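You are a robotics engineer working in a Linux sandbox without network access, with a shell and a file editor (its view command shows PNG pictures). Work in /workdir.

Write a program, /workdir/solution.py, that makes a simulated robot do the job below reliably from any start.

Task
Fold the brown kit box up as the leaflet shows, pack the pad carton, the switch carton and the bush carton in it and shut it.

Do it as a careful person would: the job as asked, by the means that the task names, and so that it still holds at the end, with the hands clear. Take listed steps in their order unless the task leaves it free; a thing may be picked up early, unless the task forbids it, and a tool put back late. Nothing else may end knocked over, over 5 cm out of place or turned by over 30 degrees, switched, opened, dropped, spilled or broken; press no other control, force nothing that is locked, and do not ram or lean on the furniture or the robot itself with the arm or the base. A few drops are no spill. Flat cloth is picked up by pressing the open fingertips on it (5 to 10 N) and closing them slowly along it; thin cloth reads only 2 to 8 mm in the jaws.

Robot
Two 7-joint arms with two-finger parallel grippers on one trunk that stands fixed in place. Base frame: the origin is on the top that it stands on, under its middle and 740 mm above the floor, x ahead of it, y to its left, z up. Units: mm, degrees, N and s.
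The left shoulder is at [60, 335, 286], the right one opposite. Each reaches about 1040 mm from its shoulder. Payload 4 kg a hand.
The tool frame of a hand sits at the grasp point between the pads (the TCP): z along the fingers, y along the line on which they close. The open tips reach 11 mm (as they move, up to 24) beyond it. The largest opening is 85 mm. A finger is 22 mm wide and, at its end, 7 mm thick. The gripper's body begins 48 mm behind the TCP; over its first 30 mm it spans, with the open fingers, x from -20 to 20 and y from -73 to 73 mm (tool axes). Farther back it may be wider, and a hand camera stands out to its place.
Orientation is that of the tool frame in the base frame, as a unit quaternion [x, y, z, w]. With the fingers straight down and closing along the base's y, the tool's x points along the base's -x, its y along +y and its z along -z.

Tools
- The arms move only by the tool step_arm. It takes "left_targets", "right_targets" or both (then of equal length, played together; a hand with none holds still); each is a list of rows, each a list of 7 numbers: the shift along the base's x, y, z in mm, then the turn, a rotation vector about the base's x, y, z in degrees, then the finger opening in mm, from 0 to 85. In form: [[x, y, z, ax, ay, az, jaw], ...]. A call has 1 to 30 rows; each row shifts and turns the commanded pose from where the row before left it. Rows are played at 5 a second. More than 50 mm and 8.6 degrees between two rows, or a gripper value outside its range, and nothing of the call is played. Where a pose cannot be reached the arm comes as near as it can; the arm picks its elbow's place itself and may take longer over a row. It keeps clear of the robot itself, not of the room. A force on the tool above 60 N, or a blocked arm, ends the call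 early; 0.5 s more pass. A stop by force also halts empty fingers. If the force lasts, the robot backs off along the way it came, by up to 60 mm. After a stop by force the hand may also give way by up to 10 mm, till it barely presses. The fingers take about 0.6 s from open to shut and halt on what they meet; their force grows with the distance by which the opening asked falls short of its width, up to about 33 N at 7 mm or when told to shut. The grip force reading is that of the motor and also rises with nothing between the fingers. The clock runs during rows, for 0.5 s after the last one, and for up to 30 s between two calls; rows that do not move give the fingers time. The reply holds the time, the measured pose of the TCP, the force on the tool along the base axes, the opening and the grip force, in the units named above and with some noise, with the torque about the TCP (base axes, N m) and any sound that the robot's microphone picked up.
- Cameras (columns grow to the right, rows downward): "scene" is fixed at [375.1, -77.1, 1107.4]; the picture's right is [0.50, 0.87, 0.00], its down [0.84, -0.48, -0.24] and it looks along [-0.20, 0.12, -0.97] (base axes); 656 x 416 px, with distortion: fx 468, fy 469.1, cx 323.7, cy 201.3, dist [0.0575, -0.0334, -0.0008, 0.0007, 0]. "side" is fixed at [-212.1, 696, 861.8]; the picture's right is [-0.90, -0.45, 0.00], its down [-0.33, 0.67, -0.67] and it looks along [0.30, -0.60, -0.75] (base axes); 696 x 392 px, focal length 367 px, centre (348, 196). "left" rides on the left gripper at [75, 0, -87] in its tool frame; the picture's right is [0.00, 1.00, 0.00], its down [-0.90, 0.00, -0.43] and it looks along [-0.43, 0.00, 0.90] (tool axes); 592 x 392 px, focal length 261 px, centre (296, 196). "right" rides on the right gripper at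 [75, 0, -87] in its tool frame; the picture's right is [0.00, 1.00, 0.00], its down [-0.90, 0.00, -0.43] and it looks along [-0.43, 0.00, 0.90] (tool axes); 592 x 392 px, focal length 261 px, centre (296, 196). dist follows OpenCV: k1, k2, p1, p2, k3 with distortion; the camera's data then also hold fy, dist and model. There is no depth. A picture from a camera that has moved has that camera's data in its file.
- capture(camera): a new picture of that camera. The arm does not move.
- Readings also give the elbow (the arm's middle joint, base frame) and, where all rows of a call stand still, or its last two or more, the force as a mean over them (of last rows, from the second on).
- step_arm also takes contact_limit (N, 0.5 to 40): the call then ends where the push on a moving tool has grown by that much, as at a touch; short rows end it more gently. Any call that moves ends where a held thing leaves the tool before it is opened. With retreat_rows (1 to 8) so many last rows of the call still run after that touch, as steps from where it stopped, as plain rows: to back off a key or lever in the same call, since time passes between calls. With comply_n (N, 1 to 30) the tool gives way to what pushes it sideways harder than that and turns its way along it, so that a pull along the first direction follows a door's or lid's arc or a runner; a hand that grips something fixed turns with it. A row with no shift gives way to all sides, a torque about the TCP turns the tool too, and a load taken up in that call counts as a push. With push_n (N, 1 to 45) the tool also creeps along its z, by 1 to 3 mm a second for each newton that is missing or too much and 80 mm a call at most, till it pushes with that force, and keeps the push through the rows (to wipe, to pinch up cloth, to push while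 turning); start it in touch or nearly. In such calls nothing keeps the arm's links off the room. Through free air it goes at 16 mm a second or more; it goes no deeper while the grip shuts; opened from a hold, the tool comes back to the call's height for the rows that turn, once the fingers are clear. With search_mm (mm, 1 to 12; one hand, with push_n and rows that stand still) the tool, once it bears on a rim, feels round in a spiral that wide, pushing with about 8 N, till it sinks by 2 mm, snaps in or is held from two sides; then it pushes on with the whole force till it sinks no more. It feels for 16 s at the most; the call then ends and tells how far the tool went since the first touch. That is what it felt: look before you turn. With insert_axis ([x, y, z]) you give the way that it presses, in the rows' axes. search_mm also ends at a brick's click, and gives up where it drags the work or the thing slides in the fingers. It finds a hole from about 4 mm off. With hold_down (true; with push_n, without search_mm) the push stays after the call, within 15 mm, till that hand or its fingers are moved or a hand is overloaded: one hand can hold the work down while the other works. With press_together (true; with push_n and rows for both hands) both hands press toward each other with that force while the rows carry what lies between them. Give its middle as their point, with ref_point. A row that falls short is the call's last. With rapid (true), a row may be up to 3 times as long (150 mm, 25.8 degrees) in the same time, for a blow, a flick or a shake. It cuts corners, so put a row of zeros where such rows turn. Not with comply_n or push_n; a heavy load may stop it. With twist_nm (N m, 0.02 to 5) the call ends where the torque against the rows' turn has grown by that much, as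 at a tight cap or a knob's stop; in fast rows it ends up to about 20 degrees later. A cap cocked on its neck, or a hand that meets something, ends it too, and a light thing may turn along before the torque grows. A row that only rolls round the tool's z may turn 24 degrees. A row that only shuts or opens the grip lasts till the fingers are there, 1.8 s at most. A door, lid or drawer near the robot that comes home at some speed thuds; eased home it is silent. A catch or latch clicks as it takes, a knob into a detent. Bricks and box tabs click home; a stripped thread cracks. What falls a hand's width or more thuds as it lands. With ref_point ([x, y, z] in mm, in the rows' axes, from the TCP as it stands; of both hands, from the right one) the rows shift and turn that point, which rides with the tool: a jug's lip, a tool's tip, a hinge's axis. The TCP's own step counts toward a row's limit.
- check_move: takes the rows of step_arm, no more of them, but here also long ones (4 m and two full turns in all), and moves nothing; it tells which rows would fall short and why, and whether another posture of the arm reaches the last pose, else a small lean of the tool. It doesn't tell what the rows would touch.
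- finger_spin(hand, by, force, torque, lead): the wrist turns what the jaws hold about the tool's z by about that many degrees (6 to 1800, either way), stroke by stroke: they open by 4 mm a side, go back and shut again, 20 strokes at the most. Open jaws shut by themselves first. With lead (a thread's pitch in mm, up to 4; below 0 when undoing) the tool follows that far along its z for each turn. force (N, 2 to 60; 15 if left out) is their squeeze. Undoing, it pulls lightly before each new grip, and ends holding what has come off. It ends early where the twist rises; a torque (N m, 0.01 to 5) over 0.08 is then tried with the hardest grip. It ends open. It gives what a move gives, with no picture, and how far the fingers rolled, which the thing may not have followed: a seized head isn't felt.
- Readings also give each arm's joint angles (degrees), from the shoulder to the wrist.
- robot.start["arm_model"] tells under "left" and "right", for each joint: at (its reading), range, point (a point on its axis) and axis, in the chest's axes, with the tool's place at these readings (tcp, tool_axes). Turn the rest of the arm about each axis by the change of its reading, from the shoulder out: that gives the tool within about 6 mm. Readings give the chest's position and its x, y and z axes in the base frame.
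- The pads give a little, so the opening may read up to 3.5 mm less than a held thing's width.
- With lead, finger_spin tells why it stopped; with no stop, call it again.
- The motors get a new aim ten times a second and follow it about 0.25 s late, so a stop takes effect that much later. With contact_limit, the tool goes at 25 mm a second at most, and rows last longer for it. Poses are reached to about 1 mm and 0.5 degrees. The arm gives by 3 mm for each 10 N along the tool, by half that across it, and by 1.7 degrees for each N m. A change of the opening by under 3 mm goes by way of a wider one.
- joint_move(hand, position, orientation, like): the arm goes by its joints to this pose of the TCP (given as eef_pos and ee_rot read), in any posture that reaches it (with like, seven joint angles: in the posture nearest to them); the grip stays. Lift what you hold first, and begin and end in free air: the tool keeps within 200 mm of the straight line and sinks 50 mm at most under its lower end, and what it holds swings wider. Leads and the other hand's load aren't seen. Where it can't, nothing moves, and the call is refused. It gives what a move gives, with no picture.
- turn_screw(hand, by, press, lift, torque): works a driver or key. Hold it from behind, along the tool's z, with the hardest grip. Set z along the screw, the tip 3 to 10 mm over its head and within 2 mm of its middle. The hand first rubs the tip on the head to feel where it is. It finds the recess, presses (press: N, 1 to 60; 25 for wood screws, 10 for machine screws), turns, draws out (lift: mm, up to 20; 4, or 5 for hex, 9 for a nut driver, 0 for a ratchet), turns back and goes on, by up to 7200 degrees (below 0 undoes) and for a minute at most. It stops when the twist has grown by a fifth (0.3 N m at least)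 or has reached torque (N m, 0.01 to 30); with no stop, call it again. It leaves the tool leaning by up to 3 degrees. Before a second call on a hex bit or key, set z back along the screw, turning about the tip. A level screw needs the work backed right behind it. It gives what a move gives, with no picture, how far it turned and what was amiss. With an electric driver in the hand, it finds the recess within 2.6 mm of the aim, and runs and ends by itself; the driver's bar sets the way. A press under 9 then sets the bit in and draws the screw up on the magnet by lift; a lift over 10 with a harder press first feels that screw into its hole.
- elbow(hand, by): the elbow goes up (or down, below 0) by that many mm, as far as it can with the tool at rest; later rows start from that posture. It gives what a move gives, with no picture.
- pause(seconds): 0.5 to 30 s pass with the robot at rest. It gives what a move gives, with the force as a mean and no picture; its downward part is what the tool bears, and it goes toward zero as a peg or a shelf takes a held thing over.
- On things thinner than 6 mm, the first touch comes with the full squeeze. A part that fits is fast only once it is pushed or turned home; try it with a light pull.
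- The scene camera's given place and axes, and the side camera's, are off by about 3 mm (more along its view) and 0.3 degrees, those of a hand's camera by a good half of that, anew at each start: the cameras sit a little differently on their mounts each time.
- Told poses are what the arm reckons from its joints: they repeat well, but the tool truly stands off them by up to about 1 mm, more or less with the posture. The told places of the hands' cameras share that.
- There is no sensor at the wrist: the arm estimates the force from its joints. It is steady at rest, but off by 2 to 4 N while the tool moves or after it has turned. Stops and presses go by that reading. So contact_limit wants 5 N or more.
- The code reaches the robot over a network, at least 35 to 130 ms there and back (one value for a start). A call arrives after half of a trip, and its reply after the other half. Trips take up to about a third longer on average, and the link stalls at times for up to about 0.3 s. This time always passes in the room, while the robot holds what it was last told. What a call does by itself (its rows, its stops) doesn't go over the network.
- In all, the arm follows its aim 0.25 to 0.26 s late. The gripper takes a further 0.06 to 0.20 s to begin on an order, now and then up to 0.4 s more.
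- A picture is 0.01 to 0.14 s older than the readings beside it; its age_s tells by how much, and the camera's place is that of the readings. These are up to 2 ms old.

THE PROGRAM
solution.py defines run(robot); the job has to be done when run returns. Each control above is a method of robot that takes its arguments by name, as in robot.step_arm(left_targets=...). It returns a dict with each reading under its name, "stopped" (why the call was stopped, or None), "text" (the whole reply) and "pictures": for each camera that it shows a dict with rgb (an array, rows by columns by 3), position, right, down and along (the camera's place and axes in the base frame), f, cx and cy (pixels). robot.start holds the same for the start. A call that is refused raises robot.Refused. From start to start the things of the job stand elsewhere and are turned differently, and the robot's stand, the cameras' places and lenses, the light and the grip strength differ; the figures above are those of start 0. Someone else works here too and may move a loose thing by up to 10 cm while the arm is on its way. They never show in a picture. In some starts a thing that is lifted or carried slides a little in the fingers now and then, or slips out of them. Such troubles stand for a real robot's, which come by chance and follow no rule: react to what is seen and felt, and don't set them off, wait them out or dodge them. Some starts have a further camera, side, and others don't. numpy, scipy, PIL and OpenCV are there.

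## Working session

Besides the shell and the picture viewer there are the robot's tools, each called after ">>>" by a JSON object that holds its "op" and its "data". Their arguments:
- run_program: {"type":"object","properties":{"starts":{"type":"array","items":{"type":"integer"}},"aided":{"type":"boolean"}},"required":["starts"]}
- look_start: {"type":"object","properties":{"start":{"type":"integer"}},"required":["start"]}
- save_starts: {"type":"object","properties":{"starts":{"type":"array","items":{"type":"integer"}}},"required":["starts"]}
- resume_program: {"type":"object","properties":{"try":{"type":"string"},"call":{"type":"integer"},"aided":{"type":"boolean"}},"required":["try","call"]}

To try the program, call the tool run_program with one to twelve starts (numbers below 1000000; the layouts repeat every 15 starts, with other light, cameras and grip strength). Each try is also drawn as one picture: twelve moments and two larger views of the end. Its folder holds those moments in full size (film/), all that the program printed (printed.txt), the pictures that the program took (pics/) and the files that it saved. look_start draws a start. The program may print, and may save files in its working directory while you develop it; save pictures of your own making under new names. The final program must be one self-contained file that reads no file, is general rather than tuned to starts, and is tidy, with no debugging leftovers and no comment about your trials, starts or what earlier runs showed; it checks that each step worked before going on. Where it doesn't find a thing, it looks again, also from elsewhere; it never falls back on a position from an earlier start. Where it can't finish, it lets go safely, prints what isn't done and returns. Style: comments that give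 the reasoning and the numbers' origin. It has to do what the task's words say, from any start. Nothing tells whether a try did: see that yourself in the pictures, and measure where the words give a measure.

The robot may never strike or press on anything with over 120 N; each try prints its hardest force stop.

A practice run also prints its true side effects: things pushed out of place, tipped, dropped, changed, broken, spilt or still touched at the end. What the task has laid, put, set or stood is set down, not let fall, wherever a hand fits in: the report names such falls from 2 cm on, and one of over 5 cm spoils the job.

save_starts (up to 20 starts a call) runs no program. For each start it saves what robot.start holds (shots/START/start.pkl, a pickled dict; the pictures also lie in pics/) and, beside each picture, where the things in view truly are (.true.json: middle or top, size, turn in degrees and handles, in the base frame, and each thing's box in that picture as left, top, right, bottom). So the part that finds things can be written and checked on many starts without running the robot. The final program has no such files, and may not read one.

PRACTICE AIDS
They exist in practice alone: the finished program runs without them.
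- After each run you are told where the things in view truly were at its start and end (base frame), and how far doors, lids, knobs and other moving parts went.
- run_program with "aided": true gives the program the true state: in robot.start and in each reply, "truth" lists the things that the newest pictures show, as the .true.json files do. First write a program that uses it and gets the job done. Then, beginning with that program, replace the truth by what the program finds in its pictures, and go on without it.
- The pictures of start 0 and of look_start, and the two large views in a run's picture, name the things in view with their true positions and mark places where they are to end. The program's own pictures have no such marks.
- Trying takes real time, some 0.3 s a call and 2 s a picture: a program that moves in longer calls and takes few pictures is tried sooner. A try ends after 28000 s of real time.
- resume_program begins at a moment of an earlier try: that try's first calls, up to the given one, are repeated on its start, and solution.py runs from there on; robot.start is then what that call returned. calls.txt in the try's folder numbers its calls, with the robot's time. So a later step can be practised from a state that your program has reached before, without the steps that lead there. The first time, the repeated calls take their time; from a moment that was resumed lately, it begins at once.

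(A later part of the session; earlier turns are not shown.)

View /workdir/tmp/s0.png

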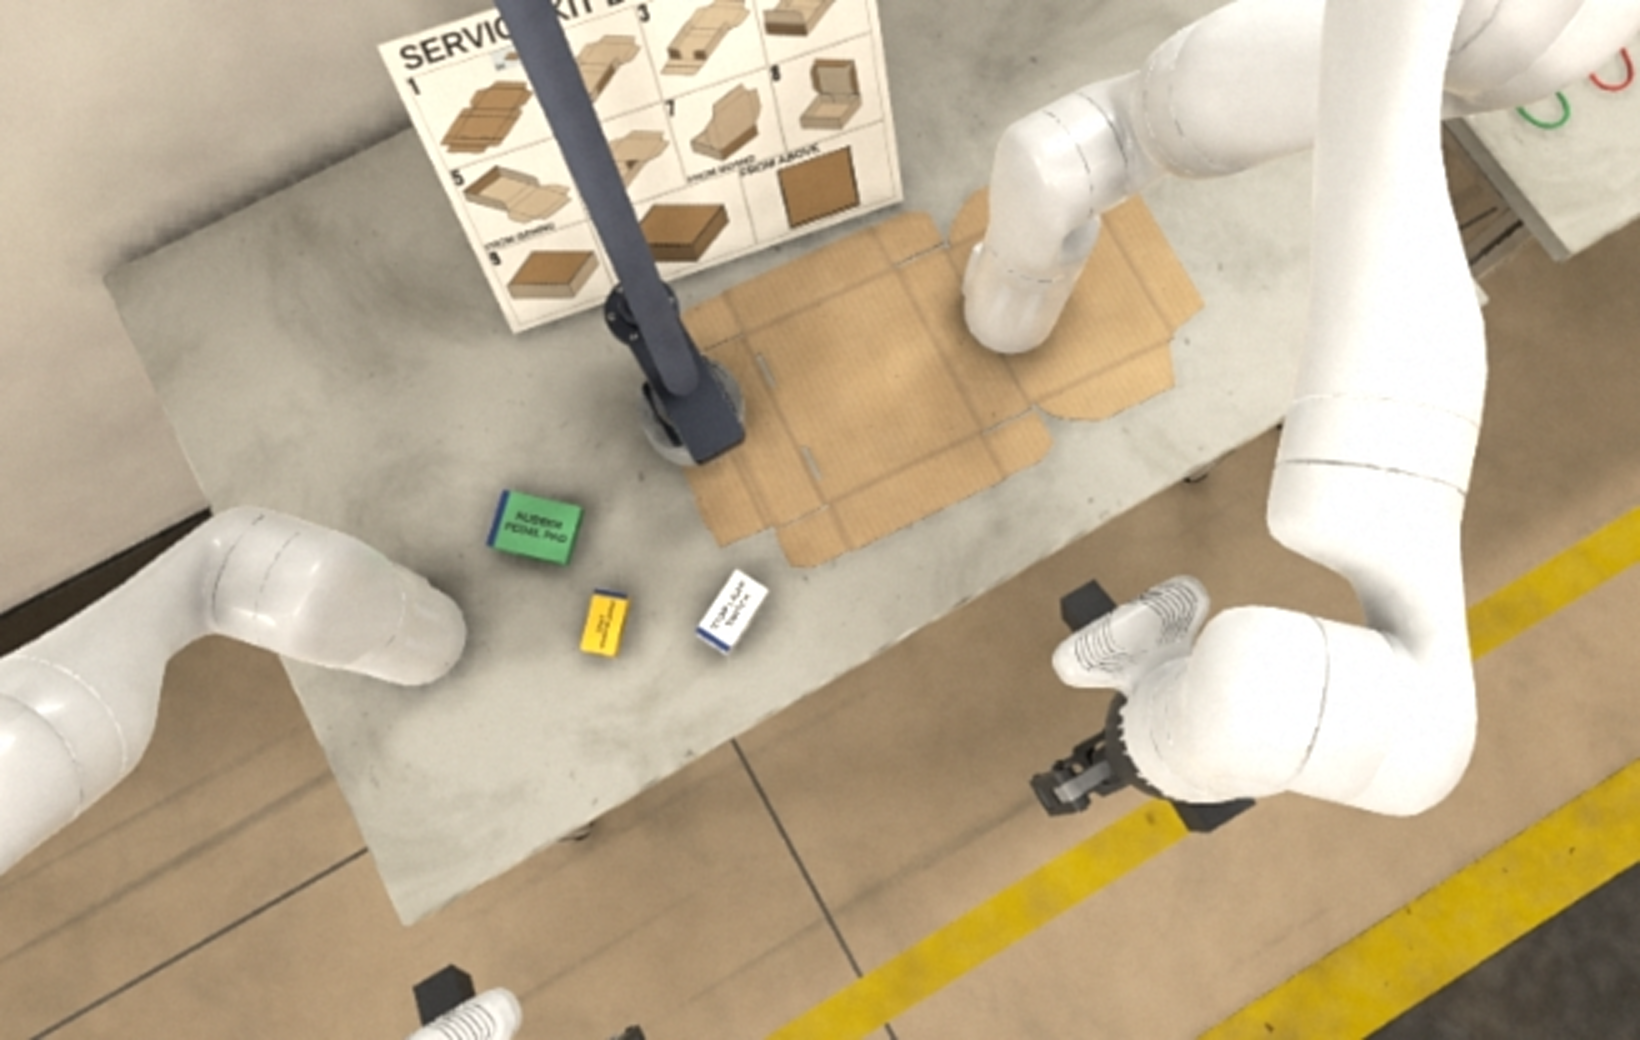

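```bash
cd /workdir; python3 -c "
import pickle,json,glob,os
import numpy as np
for i in range(15):
    if not os.path.exists(f'shots/{i}'): continue
    s=pickle.load(open(f'shots/{i}/start.pkl','rb'))
    print('==',i,s['left_eef_pos'],s['left_ee_rot'],s['right_eef_pos'],s['right_ee_rot'],s['chest position'],s['chest axes'][0], s['arm_model']['left']['point'][0], s['arm_model']['right']['point'][0])
    for c in ['scene','side']:
        if c in s['pictures']: print('   ',c,{k:v for k,v in s['pictures'][c].items() if k in('position','along','f')})
    th={}
    for f in glob.glob(f'shots/{i}/pics/*.true.json'):
        for t in json.load(open(f))['things']: th[t['name']]=t
    for n,t in th.items(): print('   ',{k:v for k,v in t.items() if k not in('box','tilt','foot_top_z','moves','shut_open','now')})
"
```

```text
== 0 [444.6, 116.9, 315.8] [0.001, 1.0, -0.001, 0.0] [447.7, -309.0, 304.4] [0.001, 1.0, 0.0, 0.0] [0.1, -0.0, 285.6] [1.0, 0.0, 0.0] [60.0, 330.0, -128.3] [60.0, -330.0, -128.3]
    scene {'position': array([ 375.1,  -77.1, 1107.4]), 'along': array([-0.2042,  0.1164, -0.972 ]), 'f': 468.0}
    side {'position': array([-212.1,  696. ,  861.8]), 'along': array([ 0.2973, -0.597 , -0.7451]), 'f': 367.0}
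    {'name': 'brown kit box', 'centre': [52.0, 162.0, 2.0], 'size': [193.0, 173.0, 3.0], 'yaw': -4.0}
    {'name': 'pad carton', 'centre': [25.0, -186.0, 10.0], 'size': [78.0, 56.0, 19.0], 'yaw': 47.0}
    {'name': 'brown kit box inside', 'top': [52.0, 163.0, 3.0], 'size': [166.0, 136.0], 'yaw': -4.0}
    {'name': 'switch carton', 'centre': [191.0, -61.0, 13.0], 'size': [70.0, 36.0, 26.0], 'yaw': 117.0}
    {'name': 'bush carton', 'centre': [140.0, -169.0, 10.0], 'size': [58.0, 32.0, 20.0], 'yaw': -41.0}
    {'name': 'brown kit box right side', 'centre': [175.0, 152.0, 2.0], 'axis': [-0.08, -1.0, 0.0], 'pivot': [148.0, 154.0, 2.0]}
    {'name': 'brown kit box right front ear', 'centre': [166.0, 40.0, 2.0], 'handles': [[160.0, 18.0, 2.0]], 'axis': [-1.0, 0.08, 0.0], 'pivot': [169.0, 69.0, 2.0]}
    {'name': 'brown kit box right back ear', 'centre': [183.0, 265.0, 2.0], 'handles': [[180.0, 287.0, 2.0]], 'axis': [1.0, -0.08, 0.0], 'pivot': [181.0, 235.0, 2.0]}
== 1 [481.8, 568.2, 303.6] [0.0, 1.0, 0.0, 0.0] [370.7, 64.1, 330.4] [0.0, 1.0, 0.001, 0.0] [0.0, -0.0, 285.8] [1.0, 0.0, 0.0] [60.0, 330.0, -128.3] [60.0, -330.0, -128.3]
    scene {'position': array([ 214.2,  707.7, 1024.4]), 'along': array([ 0.0369, -0.2206, -0.9747]), 'f': 375.4}
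    side {'position': array([ 485.3, 1144.8,  630. ]), 'along': array([-0.2413, -0.7867, -0.5682]), 'f': 538.5}
    {'name': 'brown kit box', 'centre': [284.0, 333.0, 2.0], 'size': [193.0, 173.0, 3.0], 'yaw': 122.0}
    {'name': 'pad carton', 'centre': [409.0, 574.0, 10.0], 'size': [78.0, 56.0, 19.0], 'yaw': 24.0}
    {'name': 'brown kit box inside', 'top': [283.0, 332.0, 3.0], 'size': [166.0, 136.0], 'yaw': 122.0}
    {'name': 'switch carton', 'centre': [563.0, 561.0, 13.0], 'size': [70.0, 36.0, 26.0], 'yaw': 6.0}
    {'name': 'bush carton', 'centre': [322.0, 637.0, 10.0], 'size': [58.0, 32.0, 20.0], 'yaw': -12.0}
    {'name': 'leaflet', 'centre': [483.0, 116.0, 133.0], 'size': [420.0, 193.0, 265.0], 'yaw': -148.0}
    {'name': 'brown kit box inner wall', 'centre': [431.0, 424.0, 2.0], 'handles': [[447.0, 433.0, 2.0]], 'axis': [0.53, -0.85, 0.0], 'pivot': [409.0, 410.0, 2.0]}
    {'name': 'brown kit box wall top', 'centre': [406.0, 408.0, 2.0], 'axis': [0.53, -0.85, 0.0], 'pivot': [403.0, 406.0, 2.0]}
    {'name': 'brown kit box right front ear', 'centre': [315.0, 497.0, 2.0], 'handles': [[337.0, 505.0, 2.0]], 'axis': [0.53, -0.85, 0.0], 'pivot': [290.0, 482.0, 2.0]}
    {'name': 'brown kit box front wall', 'centre': [381.0, 393.0, 2.0], 'axis': [0.53, -0.85, 0.0], 'pivot': [358.0, 378.0, 2.0]}
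    {'name': 'brown kit box left back ear', 'centre': [254.0, 169.0, 2.0], 'handles': [[229.0, 166.0, 2.0]], 'axis': [-0.53, 0.85, 0.0], 'pivot': [279.0, 184.0, 2.0]}
    {'name': 'brown kit box left side', 'centre': [349.0, 228.0, 2.0], 'axis': [-0.85, -0.53, 0.0], 'pivot': [335.0, 251.0, 2.0]}
    {'name': 'brown kit box left lid wing', 'centre': [153.0, 119.0, 2.0], 'handles': [[151.0, 98.0, 2.0]], 'axis': [-0.85, -0.53, 0.0], 'pivot': [145.0, 138.0, 2.0]}
    {'name': 'brown kit box left front ear', 'centre': [445.0, 288.0, 2.0], 'handles': [[459.0, 308.0, 2.0]], 'axis': [0.53, -0.85, 0.0], 'pivot': [420.0, 271.0, 2.0]}
    {'name': 'brown kit box right side', 'centre': [220.0, 438.0, 2.0], 'axis': [0.85, 0.53, 0.0], 'pivot': [234.0, 415.0, 2.0]}
    {'name': 'brown kit box back wall', 'centre': [188.0, 273.0, 2.0], 'axis': [-0.53, 0.85, 0.0], 'pivot': [211.0, 287.0, 2.0]}
== 2 [375.7, -16.7, 242.1] [0.0, 1.0, -0.001, 0.0] [436.2, -492.3, 298.7] [0.0, 1.0, 0.0, 0.0] [-0.1, 0.0, 285.6] [1.0, 0.0, 0.0] [60.0, 330.0, -128.3] [60.0, -330.0, -128.3]
    scene {'position': array([ 361.1,  -71.6, 1052.4]), 'along': array([-0.1854, -0.1901, -0.9641]), 'f': 542.3}
    side {'position': array([ 442.6, -722.3,  860.8]), 'along': array([-0.3147,  0.4767, -0.8208]), 'f': 508.9}
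    {'name': 'brown kit box', 'centre': [145.0, -140.0, 2.0], 'size': [193.0, 173.0, 3.0], 'yaw': 2.0}
    {'name': 'pad carton', 'centre': [35.0, -564.0, 10.0], 'size': [78.0, 56.0, 19.0], 'yaw': 75.0}
    {'name': 'brown kit box inside', 'top': [145.0, -138.0, 3.0], 'size': [166.0, 136.0], 'yaw': 2.0}
    {'name': 'switch carton', 'centre': [180.0, -418.0, 13.0], 'size': [70.0, 36.0, 26.0], 'yaw': -165.0}
    {'name': 'bush carton', 'centre': [178.0, -551.0, 10.0], 'size': [58.0, 32.0, 20.0], 'yaw': 155.0}
    {'name': 'brown kit box right back ear', 'centre': [265.0, -24.0, 2.0], 'handles': [[260.0, -2.0, 2.0]], 'axis': [1.0, 0.03, 0.0], 'pivot': [266.0, -54.0, 2.0]}
    {'name': 'brown kit box right lid wing', 'centre': [251.0, 88.0, 2.0], 'handles': [[267.0, 100.0, 2.0]], 'axis': [0.03, -1.0, 0.0], 'pivot': [231.0, 84.0, 2.0]}
    {'name': 'brown kit box right side', 'centre': [268.0, -137.0, 2.0], 'axis': [0.03, -1.0, 0.0], 'pivot': [241.0, -138.0, 2.0]}
    {'name': 'brown kit box back wall', 'centre': [142.0, -27.0, 2.0], 'axis': [1.0, 0.03, 0.0], 'pivot': [142.0, -53.0, 2.0]}
    {'name': 'brown kit box right front ear', 'centre': [271.0, -249.0, 2.0], 'handles': [[267.0, -272.0, 2.0]], 'axis': [-1.0, -0.03, 0.0], 'pivot': [271.0, -220.0, 2.0]}
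    {'name': 'brown kit box lid', 'centre': [139.0, 81.0, 2.0], 'axis': [1.0, 0.03, 0.0], 'pivot': [141.0, -1.0, 2.0]}
    {'name': 'brown kit box lid flap', 'centre': [136.0, 185.0, 2.0], 'handles': [[136.0, 199.0, 2.0]], 'axis': [1.0, 0.03, 0.0], 'pivot': [137.0, 162.0, 2.0]}
    {'name': 'brown kit box front wall', 'centre': [148.0, -253.0, 2.0], 'axis': [-1.0, -0.03, 0.0], 'pivot': [147.0, -227.0, 2.0]}
    {'name': 'brown kit box wall top', 'centre': [148.0, -283.0, 2.0], 'axis': [-1.0, -0.03, 0.0], 'pivot': [148.0, -280.0, 2.0]}
    {'name': 'brown kit box left back ear', 'centre': [19.0, -31.0, 2.0], 'handles': [[29.0, -8.0, 2.0]], 'axis': [1.0, 0.03, 0.0], 'pivot': [19.0, -60.0, 2.0]}
    {'name': 'brown kit box left lid wing', 'centre': [26.0, 82.0, 2.0], 'handles': [[9.0, 94.0, 2.0]], 'axis': [-0.03, 1.0, 0.0], 'pivot': [47.0, 79.0, 2.0]}
== 3 [413.7, 591.4, 332.2] [0.0, 1.0, 0.0, 0.0] [374.1, 20.2, 341.1] [-0.002, 1.0, -0.001, 0.0] [-0.0, 0.0, 285.8] [1.0, 0.0, 0.0] [60.0, 330.0, -128.3] [60.0, -330.0, -128.3]
    scene {'position': array([ 343.4,  109.1, 1037.8]), 'along': array([-0.1671,  0.2553, -0.9523]), 'f': 526.2}
    side {'position': array([ 308. , 1058.7,  654.1]), 'along': array([-0.0846, -0.7859, -0.6125]), 'f': 515.4}
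    {'name': 'brown kit box', 'centre': [223.0, 270.0, 2.0], 'size': [193.0, 173.0, 3.0], 'yaw': 136.0}
    {'name': 'pad carton', 'centre': [410.0, 511.0, 10.0], 'size': [78.0, 56.0, 19.0], 'yaw': 24.0}
    {'name': 'brown kit box inside', 'top': [222.0, 268.0, 3.0], 'size': [166.0, 136.0], 'yaw': 136.0}
    {'name': 'switch carton', 'centre': [208.0, 522.0, 13.0], 'size': [70.0, 36.0, 26.0], 'yaw': 160.0}
    {'name': 'bush carton', 'centre': [340.0, 572.0, 10.0], 'size': [58.0, 32.0, 20.0], 'yaw': 104.0}
    {'name': 'leaflet', 'centre': [378.0, 64.0, 133.0], 'size': [420.0, 193.0, 265.0], 'yaw': -134.0}
    {'name': 'brown kit box left back ear', 'centre': [234.0, 103.0, 2.0], 'handles': [[211.0, 94.0, 2.0]], 'axis': [-0.72, 0.69, 0.0], 'pivot': [255.0, 124.0, 2.0]}
    {'name': 'brown kit box left side', 'centre': [312.0, 185.0, 2.0], 'axis': [-0.69, -0.72, 0.0], 'pivot': [293.0, 203.0, 2.0]}
    {'name': 'brown kit box inner wall', 'centre': [342.0, 395.0, 2.0], 'handles': [[354.0, 408.0, 2.0]], 'axis': [0.72, -0.69, 0.0], 'pivot': [324.0, 376.0, 2.0]}
    {'name': 'brown kit box wall top', 'centre': [321.0, 373.0, 2.0], 'axis': [0.72, -0.69, 0.0], 'pivot': [319.0, 371.0, 2.0]}
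    {'name': 'brown kit box left lid wing', 'centre': [149.0, 29.0, 2.0], 'handles': [[153.0, 9.0, 2.0]], 'axis': [-0.69, -0.72, 0.0], 'pivot': [137.0, 46.0, 2.0]}
    {'name': 'brown kit box right front ear', 'centre': [211.0, 436.0, 2.0], 'handles': [[230.0, 449.0, 2.0]], 'axis': [0.72, -0.69, 0.0], 'pivot': [191.0, 415.0, 2.0]}
    {'name': 'brown kit box left front ear', 'centre': [389.0, 266.0, 2.0], 'handles': [[397.0, 290.0, 2.0]], 'axis': [0.72, -0.69, 0.0], 'pivot': [370.0, 244.0, 2.0]}
    {'name': 'brown kit box front wall', 'centre': [301.0, 352.0, 2.0], 'axis': [0.72, -0.69, 0.0], 'pivot': [282.0, 332.0, 2.0]}
    {'name': 'brown kit box back wall', 'centre': [145.0, 188.0, 2.0], 'axis': [-0.72, 0.69, 0.0], 'pivot': [163.0, 207.0, 2.0]}
== 5 [409.9, 459.4, 314.1] [0.0, 1.0, 0.0, 0.0] [376.1, 17.1, 341.0] [-0.001, 1.0, 0.0, 0.0] [-0.0, 0.1, 285.8] [1.0, 0.0, 0.0] [60.0, 330.0, -128.3] [60.0, -330.0, -128.3]
    scene {'position': array([ 277.1,  614.7, 1073.3]), 'along': array([ 0.0455, -0.0912, -0.9948]), 'f': 427.7}
    side {'position': array([ 339.6, 1394.6,  962.7]), 'along': array([-0.0292, -0.7447, -0.6667]), 'f': 538.5}
    {'name': 'brown kit box', 'centre': [260.0, 400.0, 2.0], 'size': [193.0, 173.0, 3.0], 'yaw': 152.0}
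    {'name': 'pad carton', 'centre': [543.0, 404.0, 10.0], 'size': [78.0, 56.0, 19.0], 'yaw': 116.0}
    {'name': 'brown kit box inside', 'top': [259.0, 399.0, 3.0], 'size': [166.0, 136.0], 'yaw': 152.0}
    {'name': 'switch carton', 'centre': [492.0, 511.0, 13.0], 'size': [70.0, 36.0, 26.0], 'yaw': -149.0}
    {'name': 'bush carton', 'centre': [467.0, 696.0, 10.0], 'size': [58.0, 32.0, 20.0], 'yaw': -20.0}
    {'name': 'leaflet', 'centre': [401.0, 95.0, 133.0], 'size': [420.0, 193.0, 265.0], 'yaw': -131.0}
    {'name': 'brown kit box left front ear', 'centre': [422.0, 441.0, 2.0], 'handles': [[423.0, 465.0, 2.0]], 'axis': [0.88, -0.48, 0.0], 'pivot': [408.0, 414.0, 2.0]}
    {'name': 'brown kit box front wall', 'centre': [314.0, 500.0, 2.0], 'axis': [0.88, -0.48, 0.0], 'pivot': [301.0, 476.0, 2.0]}
    {'name': 'brown kit box wall top', 'centre': [328.0, 526.0, 2.0], 'axis': [0.88, -0.48, 0.0], 'pivot': [326.0, 523.0, 2.0]}
    {'name': 'brown kit box inner wall', 'centre': [342.0, 552.0, 2.0], 'handles': [[351.0, 568.0, 2.0]], 'axis': [0.88, -0.48, 0.0], 'pivot': [330.0, 529.0, 2.0]}
    {'name': 'brown kit box left side', 'centre': [368.0, 342.0, 2.0], 'axis': [-0.48, -0.88, 0.0], 'pivot': [345.0, 354.0, 2.0]}
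    {'name': 'brown kit box left lid wing', 'centre': [251.0, 149.0, 2.0], 'handles': [[260.0, 130.0, 2.0]], 'axis': [-0.48, -0.88, 0.0], 'pivot': [235.0, 162.0, 2.0]}
    {'name': 'brown kit box right front ear', 'centre': [205.0, 558.0, 2.0], 'handles': [[220.0, 576.0, 2.0]], 'axis': [0.88, -0.48, 0.0], 'pivot': [191.0, 532.0, 2.0]}
    {'name': 'brown kit box left back ear', 'centre': [314.0, 243.0, 2.0], 'handles': [[294.0, 228.0, 2.0]], 'axis': [-0.88, 0.48, 0.0], 'pivot': [329.0, 268.0, 2.0]}
    {'name': 'brown kit box right side', 'centre': [151.0, 459.0, 2.0], 'axis': [0.48, 0.88, 0.0], 'pivot': [175.0, 446.0, 2.0]}
    {'name': 'brown kit box back wall', 'centre': [206.0, 301.0, 2.0], 'axis': [-0.88, 0.48, 0.0], 'pivot': [218.0, 324.0, 2.0]}
== 6 [421.7, 623.1, 296.2] [0.0, 1.0, 0.0, 0.0] [370.1, 68.3, 324.7] [0.0, 1.0, 0.0, 0.0] [0.2, -0.1, 285.7] [1.0, 0.0, 0.0] [60.0, 330.0, -128.3] [60.0, -330.0, -128.3]
    scene {'position': array([ 437.6,  141.4, 1004.2]), 'along': array([-0.1498,  0.3068, -0.9399]), 'f': 526.7}
    side {'position': array([1023.9, 1756.5, 1602.4]), 'along': array([-0.3387, -0.644 , -0.6859]), 'f': 538.5}
    {'name': 'brown kit box', 'centre': [269.0, 377.0, 2.0], 'size': [193.0, 173.0, 3.0], 'yaw': 132.0}
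    {'name': 'pad carton', 'centre': [588.0, 507.0, 10.0], 'size': [78.0, 56.0, 19.0], 'yaw': -103.0}
    {'name': 'brown kit box inside', 'top': [268.0, 376.0, 3.0], 'size': [166.0, 136.0], 'yaw': 132.0}
    {'name': 'switch carton', 'centre': [375.0, 617.0, 13.0], 'size': [70.0, 36.0, 26.0], 'yaw': 118.0}
    {'name': 'bush carton', 'centre': [484.0, 543.0, 10.0], 'size': [58.0, 32.0, 20.0], 'yaw': -132.0}
    {'name': 'leaflet', 'centre': [380.0, 61.0, 133.0], 'size': [420.0, 193.0, 265.0], 'yaw': -147.0}
    {'name': 'brown kit box inner wall', 'centre': [397.0, 493.0, 2.0], 'handles': [[411.0, 505.0, 2.0]], 'axis': [0.67, -0.74, 0.0], 'pivot': [378.0, 475.0, 2.0]}
    {'name': 'brown kit box wall top', 'centre': [375.0, 473.0, 2.0], 'axis': [0.67, -0.74, 0.0], 'pivot': [373.0, 471.0, 2.0]}
    {'name': 'brown kit box right front ear', 'centre': [270.0, 544.0, 2.0], 'handles': [[290.0, 556.0, 2.0]], 'axis': [0.67, -0.74, 0.0], 'pivot': [248.0, 525.0, 2.0]}
    {'name': 'brown kit box front wall', 'centre': [353.0, 453.0, 2.0], 'axis': [0.67, -0.74, 0.0], 'pivot': [333.0, 435.0, 2.0]}
    {'name': 'brown kit box left back ear', 'centre': [268.0, 210.0, 2.0], 'handles': [[244.0, 203.0, 2.0]], 'axis': [-0.67, 0.74, 0.0], 'pivot': [291.0, 230.0, 2.0]}
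    {'name': 'brown kit box left lid wing', 'centre': [178.0, 143.0, 2.0], 'handles': [[180.0, 122.0, 2.0]], 'axis': [-0.74, -0.67, 0.0], 'pivot': [167.0, 160.0, 2.0]}
    {'name': 'brown kit box left side', 'centre': [352.0, 286.0, 2.0], 'axis': [-0.74, -0.67, 0.0], 'pivot': [334.0, 306.0, 2.0]}
    {'name': 'brown kit box left front ear', 'centre': [435.0, 361.0, 2.0], 'handles': [[445.0, 384.0, 2.0]], 'axis': [0.67, -0.74, 0.0], 'pivot': [414.0, 341.0, 2.0]}
    {'name': 'brown kit box right side', 'centre': [187.0, 469.0, 2.0], 'axis': [0.74, 0.67, 0.0], 'pivot': [205.0, 449.0, 2.0]}
    {'name': 'brown kit box back wall', 'centre': [185.0, 301.0, 2.0], 'axis': [-0.67, 0.74, 0.0], 'pivot': [205.0, 319.0, 2.0]}
== 7 [408.9, 636.8, 287.0] [0.0, 1.0, 0.0, 0.0] [376.3, 10.2, 232.6] [0.001, 1.0, 0.0, 0.0] [0.2, 0.1, 285.7] [1.0, 0.0, 0.0] [60.0, 330.0, -128.3] [60.0, -330.0, -128.3]
    scene {'position': array([ 178.2,  192.2, 1001.4]), 'along': array([ 0.1675,  0.1465, -0.9749]), 'f': 402.6}
    side {'position': array([-694.7,    4.8, 1393.3]), 'along': array([ 0.5888,  0.2339, -0.7737]), 'f': 538.5}
    {'name': 'brown kit box', 'centre': [300.0, 343.0, 2.0], 'size': [193.0, 173.0, 3.0], 'yaw': 154.0}
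    {'name': 'pad carton', 'centre': [535.0, 515.0, 10.0], 'size': [78.0, 56.0, 19.0], 'yaw': -132.0}
    {'name': 'brown kit box inside', 'top': [300.0, 342.0, 3.0], 'size': [166.0, 136.0], 'yaw': 154.0}
    {'name': 'switch carton', 'centre': [350.0, 633.0, 13.0], 'size': [70.0, 36.0, 26.0], 'yaw': -20.0}
    {'name': 'bush carton', 'centre': [431.0, 579.0, 10.0], 'size': [58.0, 32.0, 20.0], 'yaw': -130.0}
    {'name': 'leaflet', 'centre': [503.0, 133.0, 133.0], 'size': [420.0, 193.0, 265.0], 'yaw': -126.0}
    {'name': 'brown kit box left lid wing', 'centre': [302.0, 92.0, 2.0], 'handles': [[311.0, 73.0, 2.0]], 'axis': [-0.44, -0.9, 0.0], 'pivot': [285.0, 104.0, 2.0]}
    {'name': 'brown kit box left back ear', 'centre': [361.0, 188.0, 2.0], 'handles': [[341.0, 172.0, 2.0]], 'axis': [-0.9, 0.44, 0.0], 'pivot': [374.0, 214.0, 2.0]}
< truncated lines 117-130 >
...'size': [166.0, 136.0], 'yaw': -24.0}
    {'name': 'switch carton', 'centre': [184.0, -125.0, 13.0], 'size': [70.0, 36.0, 26.0], 'yaw': -37.0}
    {'name': 'bush carton', 'centre': [280.0, -118.0, 10.0], 'size': [58.0, 32.0, 20.0], 'yaw': 89.0}
    {'name': 'brown kit box right back ear', 'centre': [348.0, 198.0, 2.0], 'handles': [[353.0, 221.0, 2.0]], 'axis': [0.91, -0.4, 0.0], 'pivot': [337.0, 171.0, 2.0]}
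    {'name': 'brown kit box right lid wing', 'centre': [384.0, 305.0, 2.0], 'handles': [[404.0, 310.0, 2.0]], 'axis': [-0.4, -0.91, 0.0], 'pivot': [364.0, 310.0, 2.0]}
    {'name': 'brown kit box right side', 'centre': [303.0, 95.0, 2.0], 'axis': [-0.4, -0.91, 0.0], 'pivot': [278.0, 106.0, 2.0]}
    {'name': 'brown kit box back wall', 'centre': [236.0, 248.0, 2.0], 'axis': [0.91, -0.4, 0.0], 'pivot': [225.0, 224.0, 2.0]}
    {'name': 'brown kit box lid', 'centre': [279.0, 347.0, 2.0], 'axis': [0.91, -0.4, 0.0], 'pivot': [246.0, 273.0, 2.0]}
    {'name': 'brown kit box right front ear', 'centre': [257.0, -8.0, 2.0], 'handles': [[244.0, -27.0, 2.0]], 'axis': [-0.91, 0.4, 0.0], 'pivot': [270.0, 19.0, 2.0]}
    {'name': 'brown kit box lid flap', 'centre': [321.0, 442.0, 2.0], 'handles': [[327.0, 455.0, 2.0]], 'axis': [0.91, -0.4, 0.0], 'pivot': [312.0, 422.0, 2.0]}
    {'name': 'brown kit box front wall', 'centre': [144.0, 41.0, 2.0], 'axis': [-0.91, 0.4, 0.0], 'pivot': [155.0, 66.0, 2.0]}
    {'name': 'brown kit box left back ear', 'centre': [123.0, 298.0, 2.0], 'handles': [[142.0, 314.0, 2.0]], 'axis': [0.91, -0.4, 0.0], 'pivot': [110.0, 271.0, 2.0]}
    {'name': 'brown kit box left lid wing', 'centre': [178.0, 396.0, 2.0], 'handles': [[168.0, 414.0, 2.0]], 'axis': [0.4, 0.91, 0.0], 'pivot': [195.0, 385.0, 2.0]}
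    {'name': 'brown kit box wall top', 'centre': [132.0, 14.0, 2.0], 'axis': [-0.91, 0.4, 0.0], 'pivot': [134.0, 17.0, 2.0]}
== 9 [427.0, 169.5, 286.2] [0.001, 1.0, 0.0, 0.0] [425.6, -175.2, 315.1] [0.0, 1.0, 0.001, 0.001] [0.0, -0.0, 285.7] [1.0, 0.0, 0.0] [60.0, 330.0, -128.3] [60.0, -330.0, -128.3]
    scene {'position': array([ 178.7,   64.7, 1051. ]), 'along': array([ 0.0521,  0.0354, -0.998 ]), 'f': 421.3}
    side {'position': array([ 330. , -616.4,  644.4]), 'along': array([-0.0737,  0.7668, -0.6376]), 'f': 471.6}
    {'name': 'brown kit box', 'centre': [203.0, 127.0, 2.0], 'size': [193.0, 173.0, 3.0], 'yaw': -9.0}
    {'name': 'pad carton', 'centre': [13.0, -109.0, 10.0], 'size': [78.0, 56.0, 19.0], 'yaw': -87.0}
    {'name': 'brown kit box inside', 'top': [204.0, 129.0, 3.0], 'size': [166.0, 136.0], 'yaw': -9.0}
    {'name': 'switch carton', 'centre': [125.0, -213.0, 13.0], 'size': [70.0, 36.0, 26.0], 'yaw': -52.0}
    {'name': 'bush carton', 'centre': [267.0, -141.0, 10.0], 'size': [58.0, 32.0, 20.0], 'yaw': 166.0}
    {'name': 'brown kit box right back ear', 'centre': [343.0, 218.0, 2.0], 'handles': [[342.0, 241.0, 2.0]], 'axis': [0.99, -0.16, 0.0], 'pivot': [339.0, 189.0, 2.0]}
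    {'name': 'brown kit box right side', 'centre': [325.0, 107.0, 2.0], 'axis': [-0.16, -0.99, 0.0], 'pivot': [299.0, 112.0, 2.0]}
    {'name': 'brown kit box right lid wing', 'centre': [351.0, 331.0, 2.0], 'handles': [[369.0, 340.0, 2.0]], 'axis': [-0.16, -0.99, 0.0], 'pivot': [330.0, 331.0, 2.0]}
    {'name': 'brown kit box right front ear', 'centre': [307.0, -4.0, 2.0], 'handles': [[299.0, -26.0, 2.0]], 'axis': [-0.99, 0.16, 0.0], 'pivot': [312.0, 25.0, 2.0]}
    {'name': 'brown kit box back wall', 'centre': [222.0, 239.0, 2.0], 'axis': [0.99, -0.16, 0.0], 'pivot': [217.0, 213.0, 2.0]}
    {'name': 'brown kit box lid', 'centre': [239.0, 345.0, 2.0], 'axis': [0.99, -0.16, 0.0], 'pivot': [226.0, 265.0, 2.0]}
    {'name': 'brown kit box front wall', 'centre': [185.0, 15.0, 2.0], 'axis': [-0.99, 0.16, 0.0], 'pivot': [190.0, 42.0, 2.0]}
    {'name': 'brown kit box wall top', 'centre': [180.0, -14.0, 2.0], 'axis': [-0.99, 0.16, 0.0], 'pivot': [181.0, -11.0, 2.0]}
    {'name': 'brown kit box inner wall', 'centre': [176.0, -43.0, 2.0], 'handles': [[173.0, -61.0, 2.0]], 'axis': [-0.99, 0.16, 0.0], 'pivot': [180.0, -17.0, 2.0]}
    {'name': 'brown kit box lid flap', 'centre': [256.0, 448.0, 2.0], 'handles': [[258.0, 462.0, 2.0]], 'axis': [0.99, -0.16, 0.0], 'pivot': [252.0, 426.0, 2.0]}
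    {'name': 'brown kit box left back ear', 'centre': [100.0, 258.0, 2.0], 'handles': [[114.0, 279.0, 2.0]], 'axis': [0.99, -0.16, 0.0], 'pivot': [95.0, 229.0, 2.0]}
== 10 [446.5, 398.8, 326.2] [0.0, 1.0, 0.0, 0.0] [447.2, -106.6, 298.8] [0.0, 1.0, 0.0, 0.0] [0.1, -0.0, 285.8] [1.0, 0.0, 0.0] [60.0, 330.0, -128.3] [60.0, -330.0, -128.3]
    scene {'position': array([369.9, -54.2, 986.7]), 'along': array([-0.2604,  0.1559, -0.9528]), 'f': 403.6}
    side {'position': array([-300.8,  729.4,  644. ]), 'along': array([ 0.5009, -0.5821, -0.6405]), 'f': 425.7}
    {'name': 'brown kit box', 'centre': [55.0, 159.0, 2.0], 'size': [193.0, 173.0, 3.0], 'yaw': 3.0}
    {'name': 'pad carton', 'centre': [79.0, -111.0, 10.0], 'size': [78.0, 56.0, 19.0], 'yaw': -3.0}
    {'name': 'brown kit box inside', 'top': [55.0, 161.0, 3.0], 'size': [166.0, 136.0], 'yaw': 3.0}
    {'name': 'switch carton', 'centre': [156.0, -178.0, 13.0], 'size': [70.0, 36.0, 26.0], 'yaw': -178.0}
    {'name': 'bush carton', 'centre': [215.0, -42.0, 10.0], 'size': [58.0, 32.0, 20.0], 'yaw': -39.0}
    {'name': 'brown kit box right front ear', 'centre': [184.0, 54.0, 2.0], 'handles': [[181.0, 31.0, 2.0]], 'axis': [-1.0, -0.05, 0.0], 'pivot': [183.0, 83.0, 2.0]}
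    {'name': 'brown kit box right lid wing', 'centre': [156.0, 390.0, 2.0], 'handles': [[172.0, 403.0, 2.0]], 'axis': [0.05, -1.0, 0.0], 'pivot': [135.0, 385.0, 2.0]}
    {'name': 'brown kit box right back ear', 'centre': [172.0, 278.0, 2.0], 'handles': [[167.0, 301.0, 2.0]], 'axis': [1.0, 0.05, 0.0], 'pivot': [174.0, 249.0, 2.0]}
== 11 [386.8, 547.3, 341.7] [0.0, 1.0, 0.0, 0.0] [370.5, 66.4, 328.2] [0.0, 1.0, 0.001, 0.0] [0.0, -0.1, 286.0] [1.0, 0.0, 0.0] [60.0, 330.0, -128.3] [60.0, -330.0, -128.3]
    scene {'position': array([  78.6,  756.9, 1020.6]), 'along': array([ 0.1913, -0.265 , -0.9451]), 'f': 394.3}
    side {'position': array([ 287.8, 1685. , 1300.7]), 'along': array([ 0.0086, -0.7187, -0.6953]), 'f': 538.5}
    {'name': 'brown kit box', 'centre': [314.0, 388.0, 2.0], 'size': [193.0, 173.0, 3.0], 'yaw': 108.0}
    {'name': 'pad carton', 'centre': [601.0, 575.0, 10.0], 'size': [78.0, 56.0, 19.0], 'yaw': 160.0}
    {'name': 'brown kit box inside', 'top': [312.0, 387.0, 3.0], 'size': [166.0, 136.0], 'yaw': 108.0}
    {'name': 'switch carton', 'centre': [396.0, 738.0, 13.0], 'size': [70.0, 36.0, 26.0], 'yaw': -76.0}
    {'name': 'bush carton', 'centre': [430.0, 632.0, 10.0], 'size': [58.0, 32.0, 20.0], 'yaw': -24.0}
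    {'name': 'leaflet', 'centre': [502.0, 101.0, 133.0], 'size': [420.0, 193.0, 265.0], 'yaw': -133.0}
    {'name': 'brown kit box right front ear', 'centre': [383.0, 540.0, 2.0], 'handles': [[406.0, 543.0, 2.0]], 'axis': [0.31, -0.95, 0.0], 'pivot': [355.0, 531.0, 2.0]}
    {'name': 'brown kit box right side', 'centre': [276.0, 505.0, 2.0], 'axis': [0.95, 0.31, 0.0], 'pivot': [284.0, 480.0, 2.0]}
    {'name': 'brown kit box front wall', 'centre': [422.0, 423.0, 2.0], 'axis': [0.31, -0.95, 0.0], 'pivot': [396.0, 415.0, 2.0]}
    {'name': 'brown kit box wall top', 'centre': [450.0, 432.0, 2.0], 'axis': [0.31, -0.95, 0.0], 'pivot': [447.0, 431.0, 2.0]}
    {'name': 'brown kit box inner wall', 'centre': [478.0, 441.0, 2.0], 'handles': [[495.0, 447.0, 2.0]], 'axis': [0.31, -0.95, 0.0], 'pivot': [453.0, 433.0, 2.0]}
    {'name': 'brown kit box left side', 'centre': [352.0, 271.0, 2.0], 'axis': [-0.95, -0.31, 0.0], 'pivot': [344.0, 296.0, 2.0]}
    {'name': 'brown kit box left back ear', 'centre': [245.0, 236.0, 2.0], 'handles': [[220.0, 239.0, 2.0]], 'axis': [-0.31, 0.95, 0.0], 'pivot': [273.0, 244.0, 2.0]}
    {'name': 'brown kit box right back ear', 'centre': [169.0, 470.0, 2.0], 'handles': [[149.0, 459.0, 2.0]], 'axis': [-0.31, 0.95, 0.0], 'pivot': [196.0, 480.0, 2.0]}
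    {'name': 'brown kit box left front ear', 'centre': [459.0, 306.0, 2.0], 'handles': [[477.0, 323.0, 2.0]], 'axis': [0.31, -0.95, 0.0], 'pivot': [431.0, 296.0, 2.0]}
    {'name': 'brown kit box left lid wing', 'centre': [135.0, 211.0, 2.0], 'handles': [[128.0, 192.0, 2.0]], 'axis': [-0.95, -0.31, 0.0], 'pivot': [132.0, 232.0, 2.0]}
== 12 [489.6, 235.4, 255.1] [0.0, 1.0, 0.0, 0.0] [445.5, -114.3, 254.1] [0.0, 1.0, 0.001, 0.0] [0.2, 0.1, 285.7] [1.0, 0.0, 0.0] [60.0, 330.0, -128.3] [60.0, -330.0, -128.3]
    scene {'position': array([  95.9,    7.2, 1043.8]), 'along': array([ 0.0209,  0.2145, -0.9765]), 'f': 340.5}
    side {'position': array([ 942.1, -999.7, 1057.6]), 'along': array([-0.446 ,  0.6765, -0.586 ]), 'f': 538.5}
    {'name': 'brown kit box', 'centre': [102.0, 167.0, 2.0], 'size': [193.0, 173.0, 3.0], 'yaw': -5.0}
    {'name': 'pad carton', 'centre': [50.0, -113.0, 10.0], 'size': [78.0, 56.0, 19.0], 'yaw': 151.0}
    {'name': 'brown kit box inside', 'top': [102.0, 169.0, 3.0], 'size': [166.0, 136.0], 'yaw': -5.0}
    {'name': 'switch carton', 'centre': [136.0, -211.0, 13.0], 'size': [70.0, 36.0, 26.0], 'yaw': 3.0}
    {'name': 'bush carton', 'centre': [219.0, -101.0, 10.0], 'size': [58.0, 32.0, 20.0], 'yaw': 162.0}
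    {'name': 'brown kit box right back ear', 'centre': [235.0, 268.0, 2.0], 'handles': [[233.0, 291.0, 2.0]], 'axis': [1.0, -0.09, 0.0], 'pivot': [233.0, 239.0, 2.0]}
    {'name': 'brown kit box right side', 'centre': [225.0, 156.0, 2.0], 'axis': [-0.09, -1.0, 0.0], 'pivot': [198.0, 159.0, 2.0]}
    {'name': 'brown kit box right front ear', 'centre': [214.0, 44.0, 2.0], 'handles': [[208.0, 22.0, 2.0]], 'axis': [-1.0, 0.09, 0.0], 'pivot': [218.0, 73.0, 2.0]}
    {'name': 'brown kit box right lid wing', 'centre': [235.0, 381.0, 2.0], 'handles': [[252.0, 392.0, 2.0]], 'axis': [-0.09, -1.0, 0.0], 'pivot': [214.0, 379.0, 2.0]}
== 13 [439.0, 137.6, 242.3] [-0.001, 1.0, 0.0, 0.0] [486.4, -242.5, 284.7] [0.001, 1.0, 0.0, 0.001] [0.1, -0.2, 285.8] [1.0, 0.0, 0.0] [60.0, 330.0, -128.3] [60.0, -330.0, -128.3]
    scene {'position': array([ 421.7, -153.8, 1043.4]), 'along': array([-0.2348,  0.2338, -0.9435]), 'f': 424.7}
    side {'position': array([ 565.5, 1106.8, 1497.4]), 'along': array([-0.2437, -0.5419, -0.8043]), 'f': 538.5}
    {'name': 'brown kit box', 'centre': [206.0, 135.0, 2.0], 'size': [193.0, 173.0, 3.0], 'yaw': -12.0}
    {'name': 'pad carton', 'centre': [80.0, -203.0, 10.0], 'size': [78.0, 56.0, 19.0], 'yaw': -146.0}
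    {'name': 'brown kit box inside', 'top': [206.0, 137.0, 3.0], 'size': [166.0, 136.0], 'yaw': -12.0}
    {'name': 'switch carton', 'centre': [175.0, -103.0, 13.0], 'size': [70.0, 36.0, 26.0], 'yaw': 60.0}
    {'name': 'bush carton', 'centre': [221.0, -196.0, 10.0], 'size': [58.0, 32.0, 20.0], 'yaw': 143.0}
    {'name': 'brown kit box right side', 'centre': [326.0, 109.0, 2.0], 'axis': [-0.22, -0.98, 0.0], 'pivot': [300.0, 114.0, 2.0]}
    {'name': 'brown kit box right back ear', 'centre': [350.0, 219.0, 2.0], 'handles': [[351.0, 242.0, 2.0]], 'axis': [0.98, -0.22, 0.0], 'pivot': [344.0, 190.0, 2.0]}
    {'name': 'brown kit box right front ear', 'centre': [301.0, -1.0, 2.0], 'handles': [[292.0, -22.0, 2.0]], 'axis': [-0.98, 0.22, 0.0], 'pivot': [308.0, 27.0, 2.0]}
    {'name': 'brown kit box right lid wing', 'centre': [364.0, 330.0, 2.0], 'handles': [[383.0, 339.0, 2.0]], 'axis': [-0.22, -0.98, 0.0], 'pivot': [343.0, 332.0, 2.0]}
    {'name': 'brown kit box back wall', 'centre': [230.0, 246.0, 2.0], 'axis': [0.98, -0.22, 0.0], 'pivot': [224.0, 220.0, 2.0]}
    {'name': 'brown kit box front wall', 'centre': [181.0, 25.0, 2.0], 'axis': [-0.98, 0.22, 0.0], 'pivot': [187.0, 51.0, 2.0]}
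    {'name': 'brown kit box lid', 'centre': [253.0, 351.0, 2.0], 'axis': [0.98, -0.22, 0.0], 'pivot': [236.0, 272.0, 2.0]}
    {'name': 'brown kit box wall top', 'centre': [175.0, -4.0, 2.0], 'axis': [-0.98, 0.22, 0.0], 'pivot': [175.0, -1.0, 2.0]}
    {'name': 'brown kit box inner wall', 'centre': [168.0, -33.0, 2.0], 'handles': [[164.0, -51.0, 2.0]], 'axis': [-0.98, 0.22, 0.0], 'pivot': [174.0, -8.0, 2.0]}
    {'name': 'brown kit box left side', 'centre': [85.0, 162.0, 2.0], 'axis': [0.22, 0.98, 0.0], 'pivot': [111.0, 156.0, 2.0]}
    {'name': 'brown kit box lid flap', 'centre': [276.0, 452.0, 2.0], 'handles': [[279.0, 467.0, 2.0]], 'axis': [0.98, -0.22, 0.0], 'pivot': [271.0, 431.0, 2.0]}
== 14 [450.1, 603.3, 250.8] [0.001, 1.0, 0.001, 0.0] [373.5, 45.7, 243.8] [0.0, 1.0, 0.0, 0.0] [0.0, -0.2, 285.9] [1.0, 0.0, 0.0] [60.0, 330.0, -128.3] [60.0, -330.0, -128.3]
    scene {'position': array([ 414.4,  100.6, 1015.3]), 'along': array([-0.1195,  0.3048, -0.9449]), 'f': 528.5}
    side {'position': array([ 768.1, 1084.9, 1083.8]), 'along': array([-0.3688, -0.5125, -0.7754]), 'f': 538.5}
    {'name': 'brown kit box', 'centre': [259.0, 337.0, 2.0], 'size': [193.0, 173.0, 3.0], 'yaw': 135.0}
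    {'name': 'pad carton', 'centre': [569.0, 566.0, 10.0], 'size': [78.0, 56.0, 19.0], 'yaw': -11.0}
    {'name': 'brown kit box inside', 'top': [258.0, 336.0, 3.0], 'size': [166.0, 136.0], 'yaw': 135.0}
    {'name': 'switch carton', 'centre': [304.0, 617.0, 13.0], 'size': [70.0, 36.0, 26.0], 'yaw': 110.0}
    {'name': 'bush carton', 'centre': [398.0, 576.0, 10.0], 'size': [58.0, 32.0, 20.0], 'yaw': -79.0}
    {'name': 'leaflet', 'centre': [407.0, 44.0, 133.0], 'size': [420.0, 193.0, 265.0], 'yaw': -152.0}
    {'name': 'brown kit box left back ear', 'centre': [267.0, 170.0, 2.0], 'handles': [[243.0, 162.0, 2.0]], 'axis': [-0.71, 0.7, 0.0], 'pivot': [288.0, 191.0, 2.0]}
    {'name': 'brown kit box inner wall', 'centre': [380.0, 459.0, 2.0], 'handles': [[393.0, 472.0, 2.0]], 'axis': [0.71, -0.7, 0.0], 'pivot': [362.0, 441.0, 2.0]}
    {'name': 'brown kit box wall top', 'centre': [360.0, 438.0, 2.0], 'axis': [0.71, -0.7, 0.0], 'pivot': [357.0, 436.0, 2.0]}
    {'name': 'brown kit box left lid wing', 'centre': [180.0, 98.0, 2.0], 'handles': [[183.0, 78.0, 2.0]], 'axis': [-0.7, -0.71, 0.0], 'pivot': [168.0, 115.0, 2.0]}
    {'name': 'brown kit box left side', 'centre': [346.0, 250.0, 2.0], 'axis': [-0.7, -0.71, 0.0], 'pivot': [327.0, 269.0, 2.0]}
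    {'name': 'brown kit box front wall', 'centre': [339.0, 417.0, 2.0], 'axis': [0.71, -0.7, 0.0], 'pivot': [320.0, 398.0, 2.0]}
    {'name': 'brown kit box right front ear', 'centre': [251.0, 503.0, 2.0], 'handles': [[270.0, 516.0, 2.0]], 'axis': [0.71, -0.7, 0.0], 'pivot': [230.0, 483.0, 2.0]}
    {'name': 'brown kit box left front ear', 'centre': [425.0, 330.0, 2.0], 'handles': [[434.0, 353.0, 2.0]], 'axis': [0.71, -0.7, 0.0], 'pivot': [405.0, 309.0, 2.0]}
    {'name': 'brown kit box back wall', 'centre': [179.0, 256.0, 2.0], 'axis': [-0.71, 0.7, 0.0], 'pivot': [198.0, 275.0, 2.0]}
    {'name': 'brown kit box lid', 'centre': [103.0, 180.0, 2.0], 'axis': [-0.71, 0.7, 0.0], 'pivot': [160.0, 238.0, 2.0]}
```

View /workdir/tmp/all_side.jpg

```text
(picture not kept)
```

```bash
cd /workdir
cat > solution.py <<'E'
import numpy as np
from scipy.spatial.transform import Rotation as R
def run(robot):
    s=robot.start
    st={'r':s}
    def go(hand,p,Rm,jaw=85):
        r=st['r']
        p0=np.array(r[hand+'_eef_pos']);R0=R.from_quat(r[hand+'_ee_rot'])
        d=np.array(p)-p0; rv=(R.from_matrix(Rm)*R0.inv()).as_rotvec(degrees=True)
        n=int(max(np.linalg.norm(d)/40,np.linalg.norm(rv)/8))+1
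        rows=[[*(d/n),*(rv/n),jaw]]*n
        r=robot.step_arm(**{hand+'_targets':rows}); st['r']=r
        print(r['text']); print(r['pictures'].keys())
    # start 7: leaflet centre 503,133,133 yaw -126
    c=np.array([503,133,133.]); a=np.radians(-126)
    ex=np.array([np.cos(a),np.sin(a),0]); ey=np.array([-np.sin(a),np.cos(a),0]); ez=np.array([0,0,1.])
    t=np.radians(30)
    z=ey*np.sin(t)-ez*np.cos(t); x=-(ey*np.cos(t)+ez*np.sin(t)); y=np.cross(z,x)
    Rm=np.c_[x,y,z]
    al=Rm@np.array([-.43,0,.9])
    up=ey*np.sin(np.radians(33))+ez*np.cos(np.radians(33))
    for dx,du,dist in [(0,0,290),(-110,70,190),(110,70,190),(110,0,190),(-110,0,190)]:
        cam=c+ex*dx+up*du-al*dist
        p=cam-Rm@np.array([75,0,-87])
        print(p)
        go('left',p,Rm)
        r=robot.capture(camera='left'); print(r['text'], r.keys())
E
```

```text
(no output)
```

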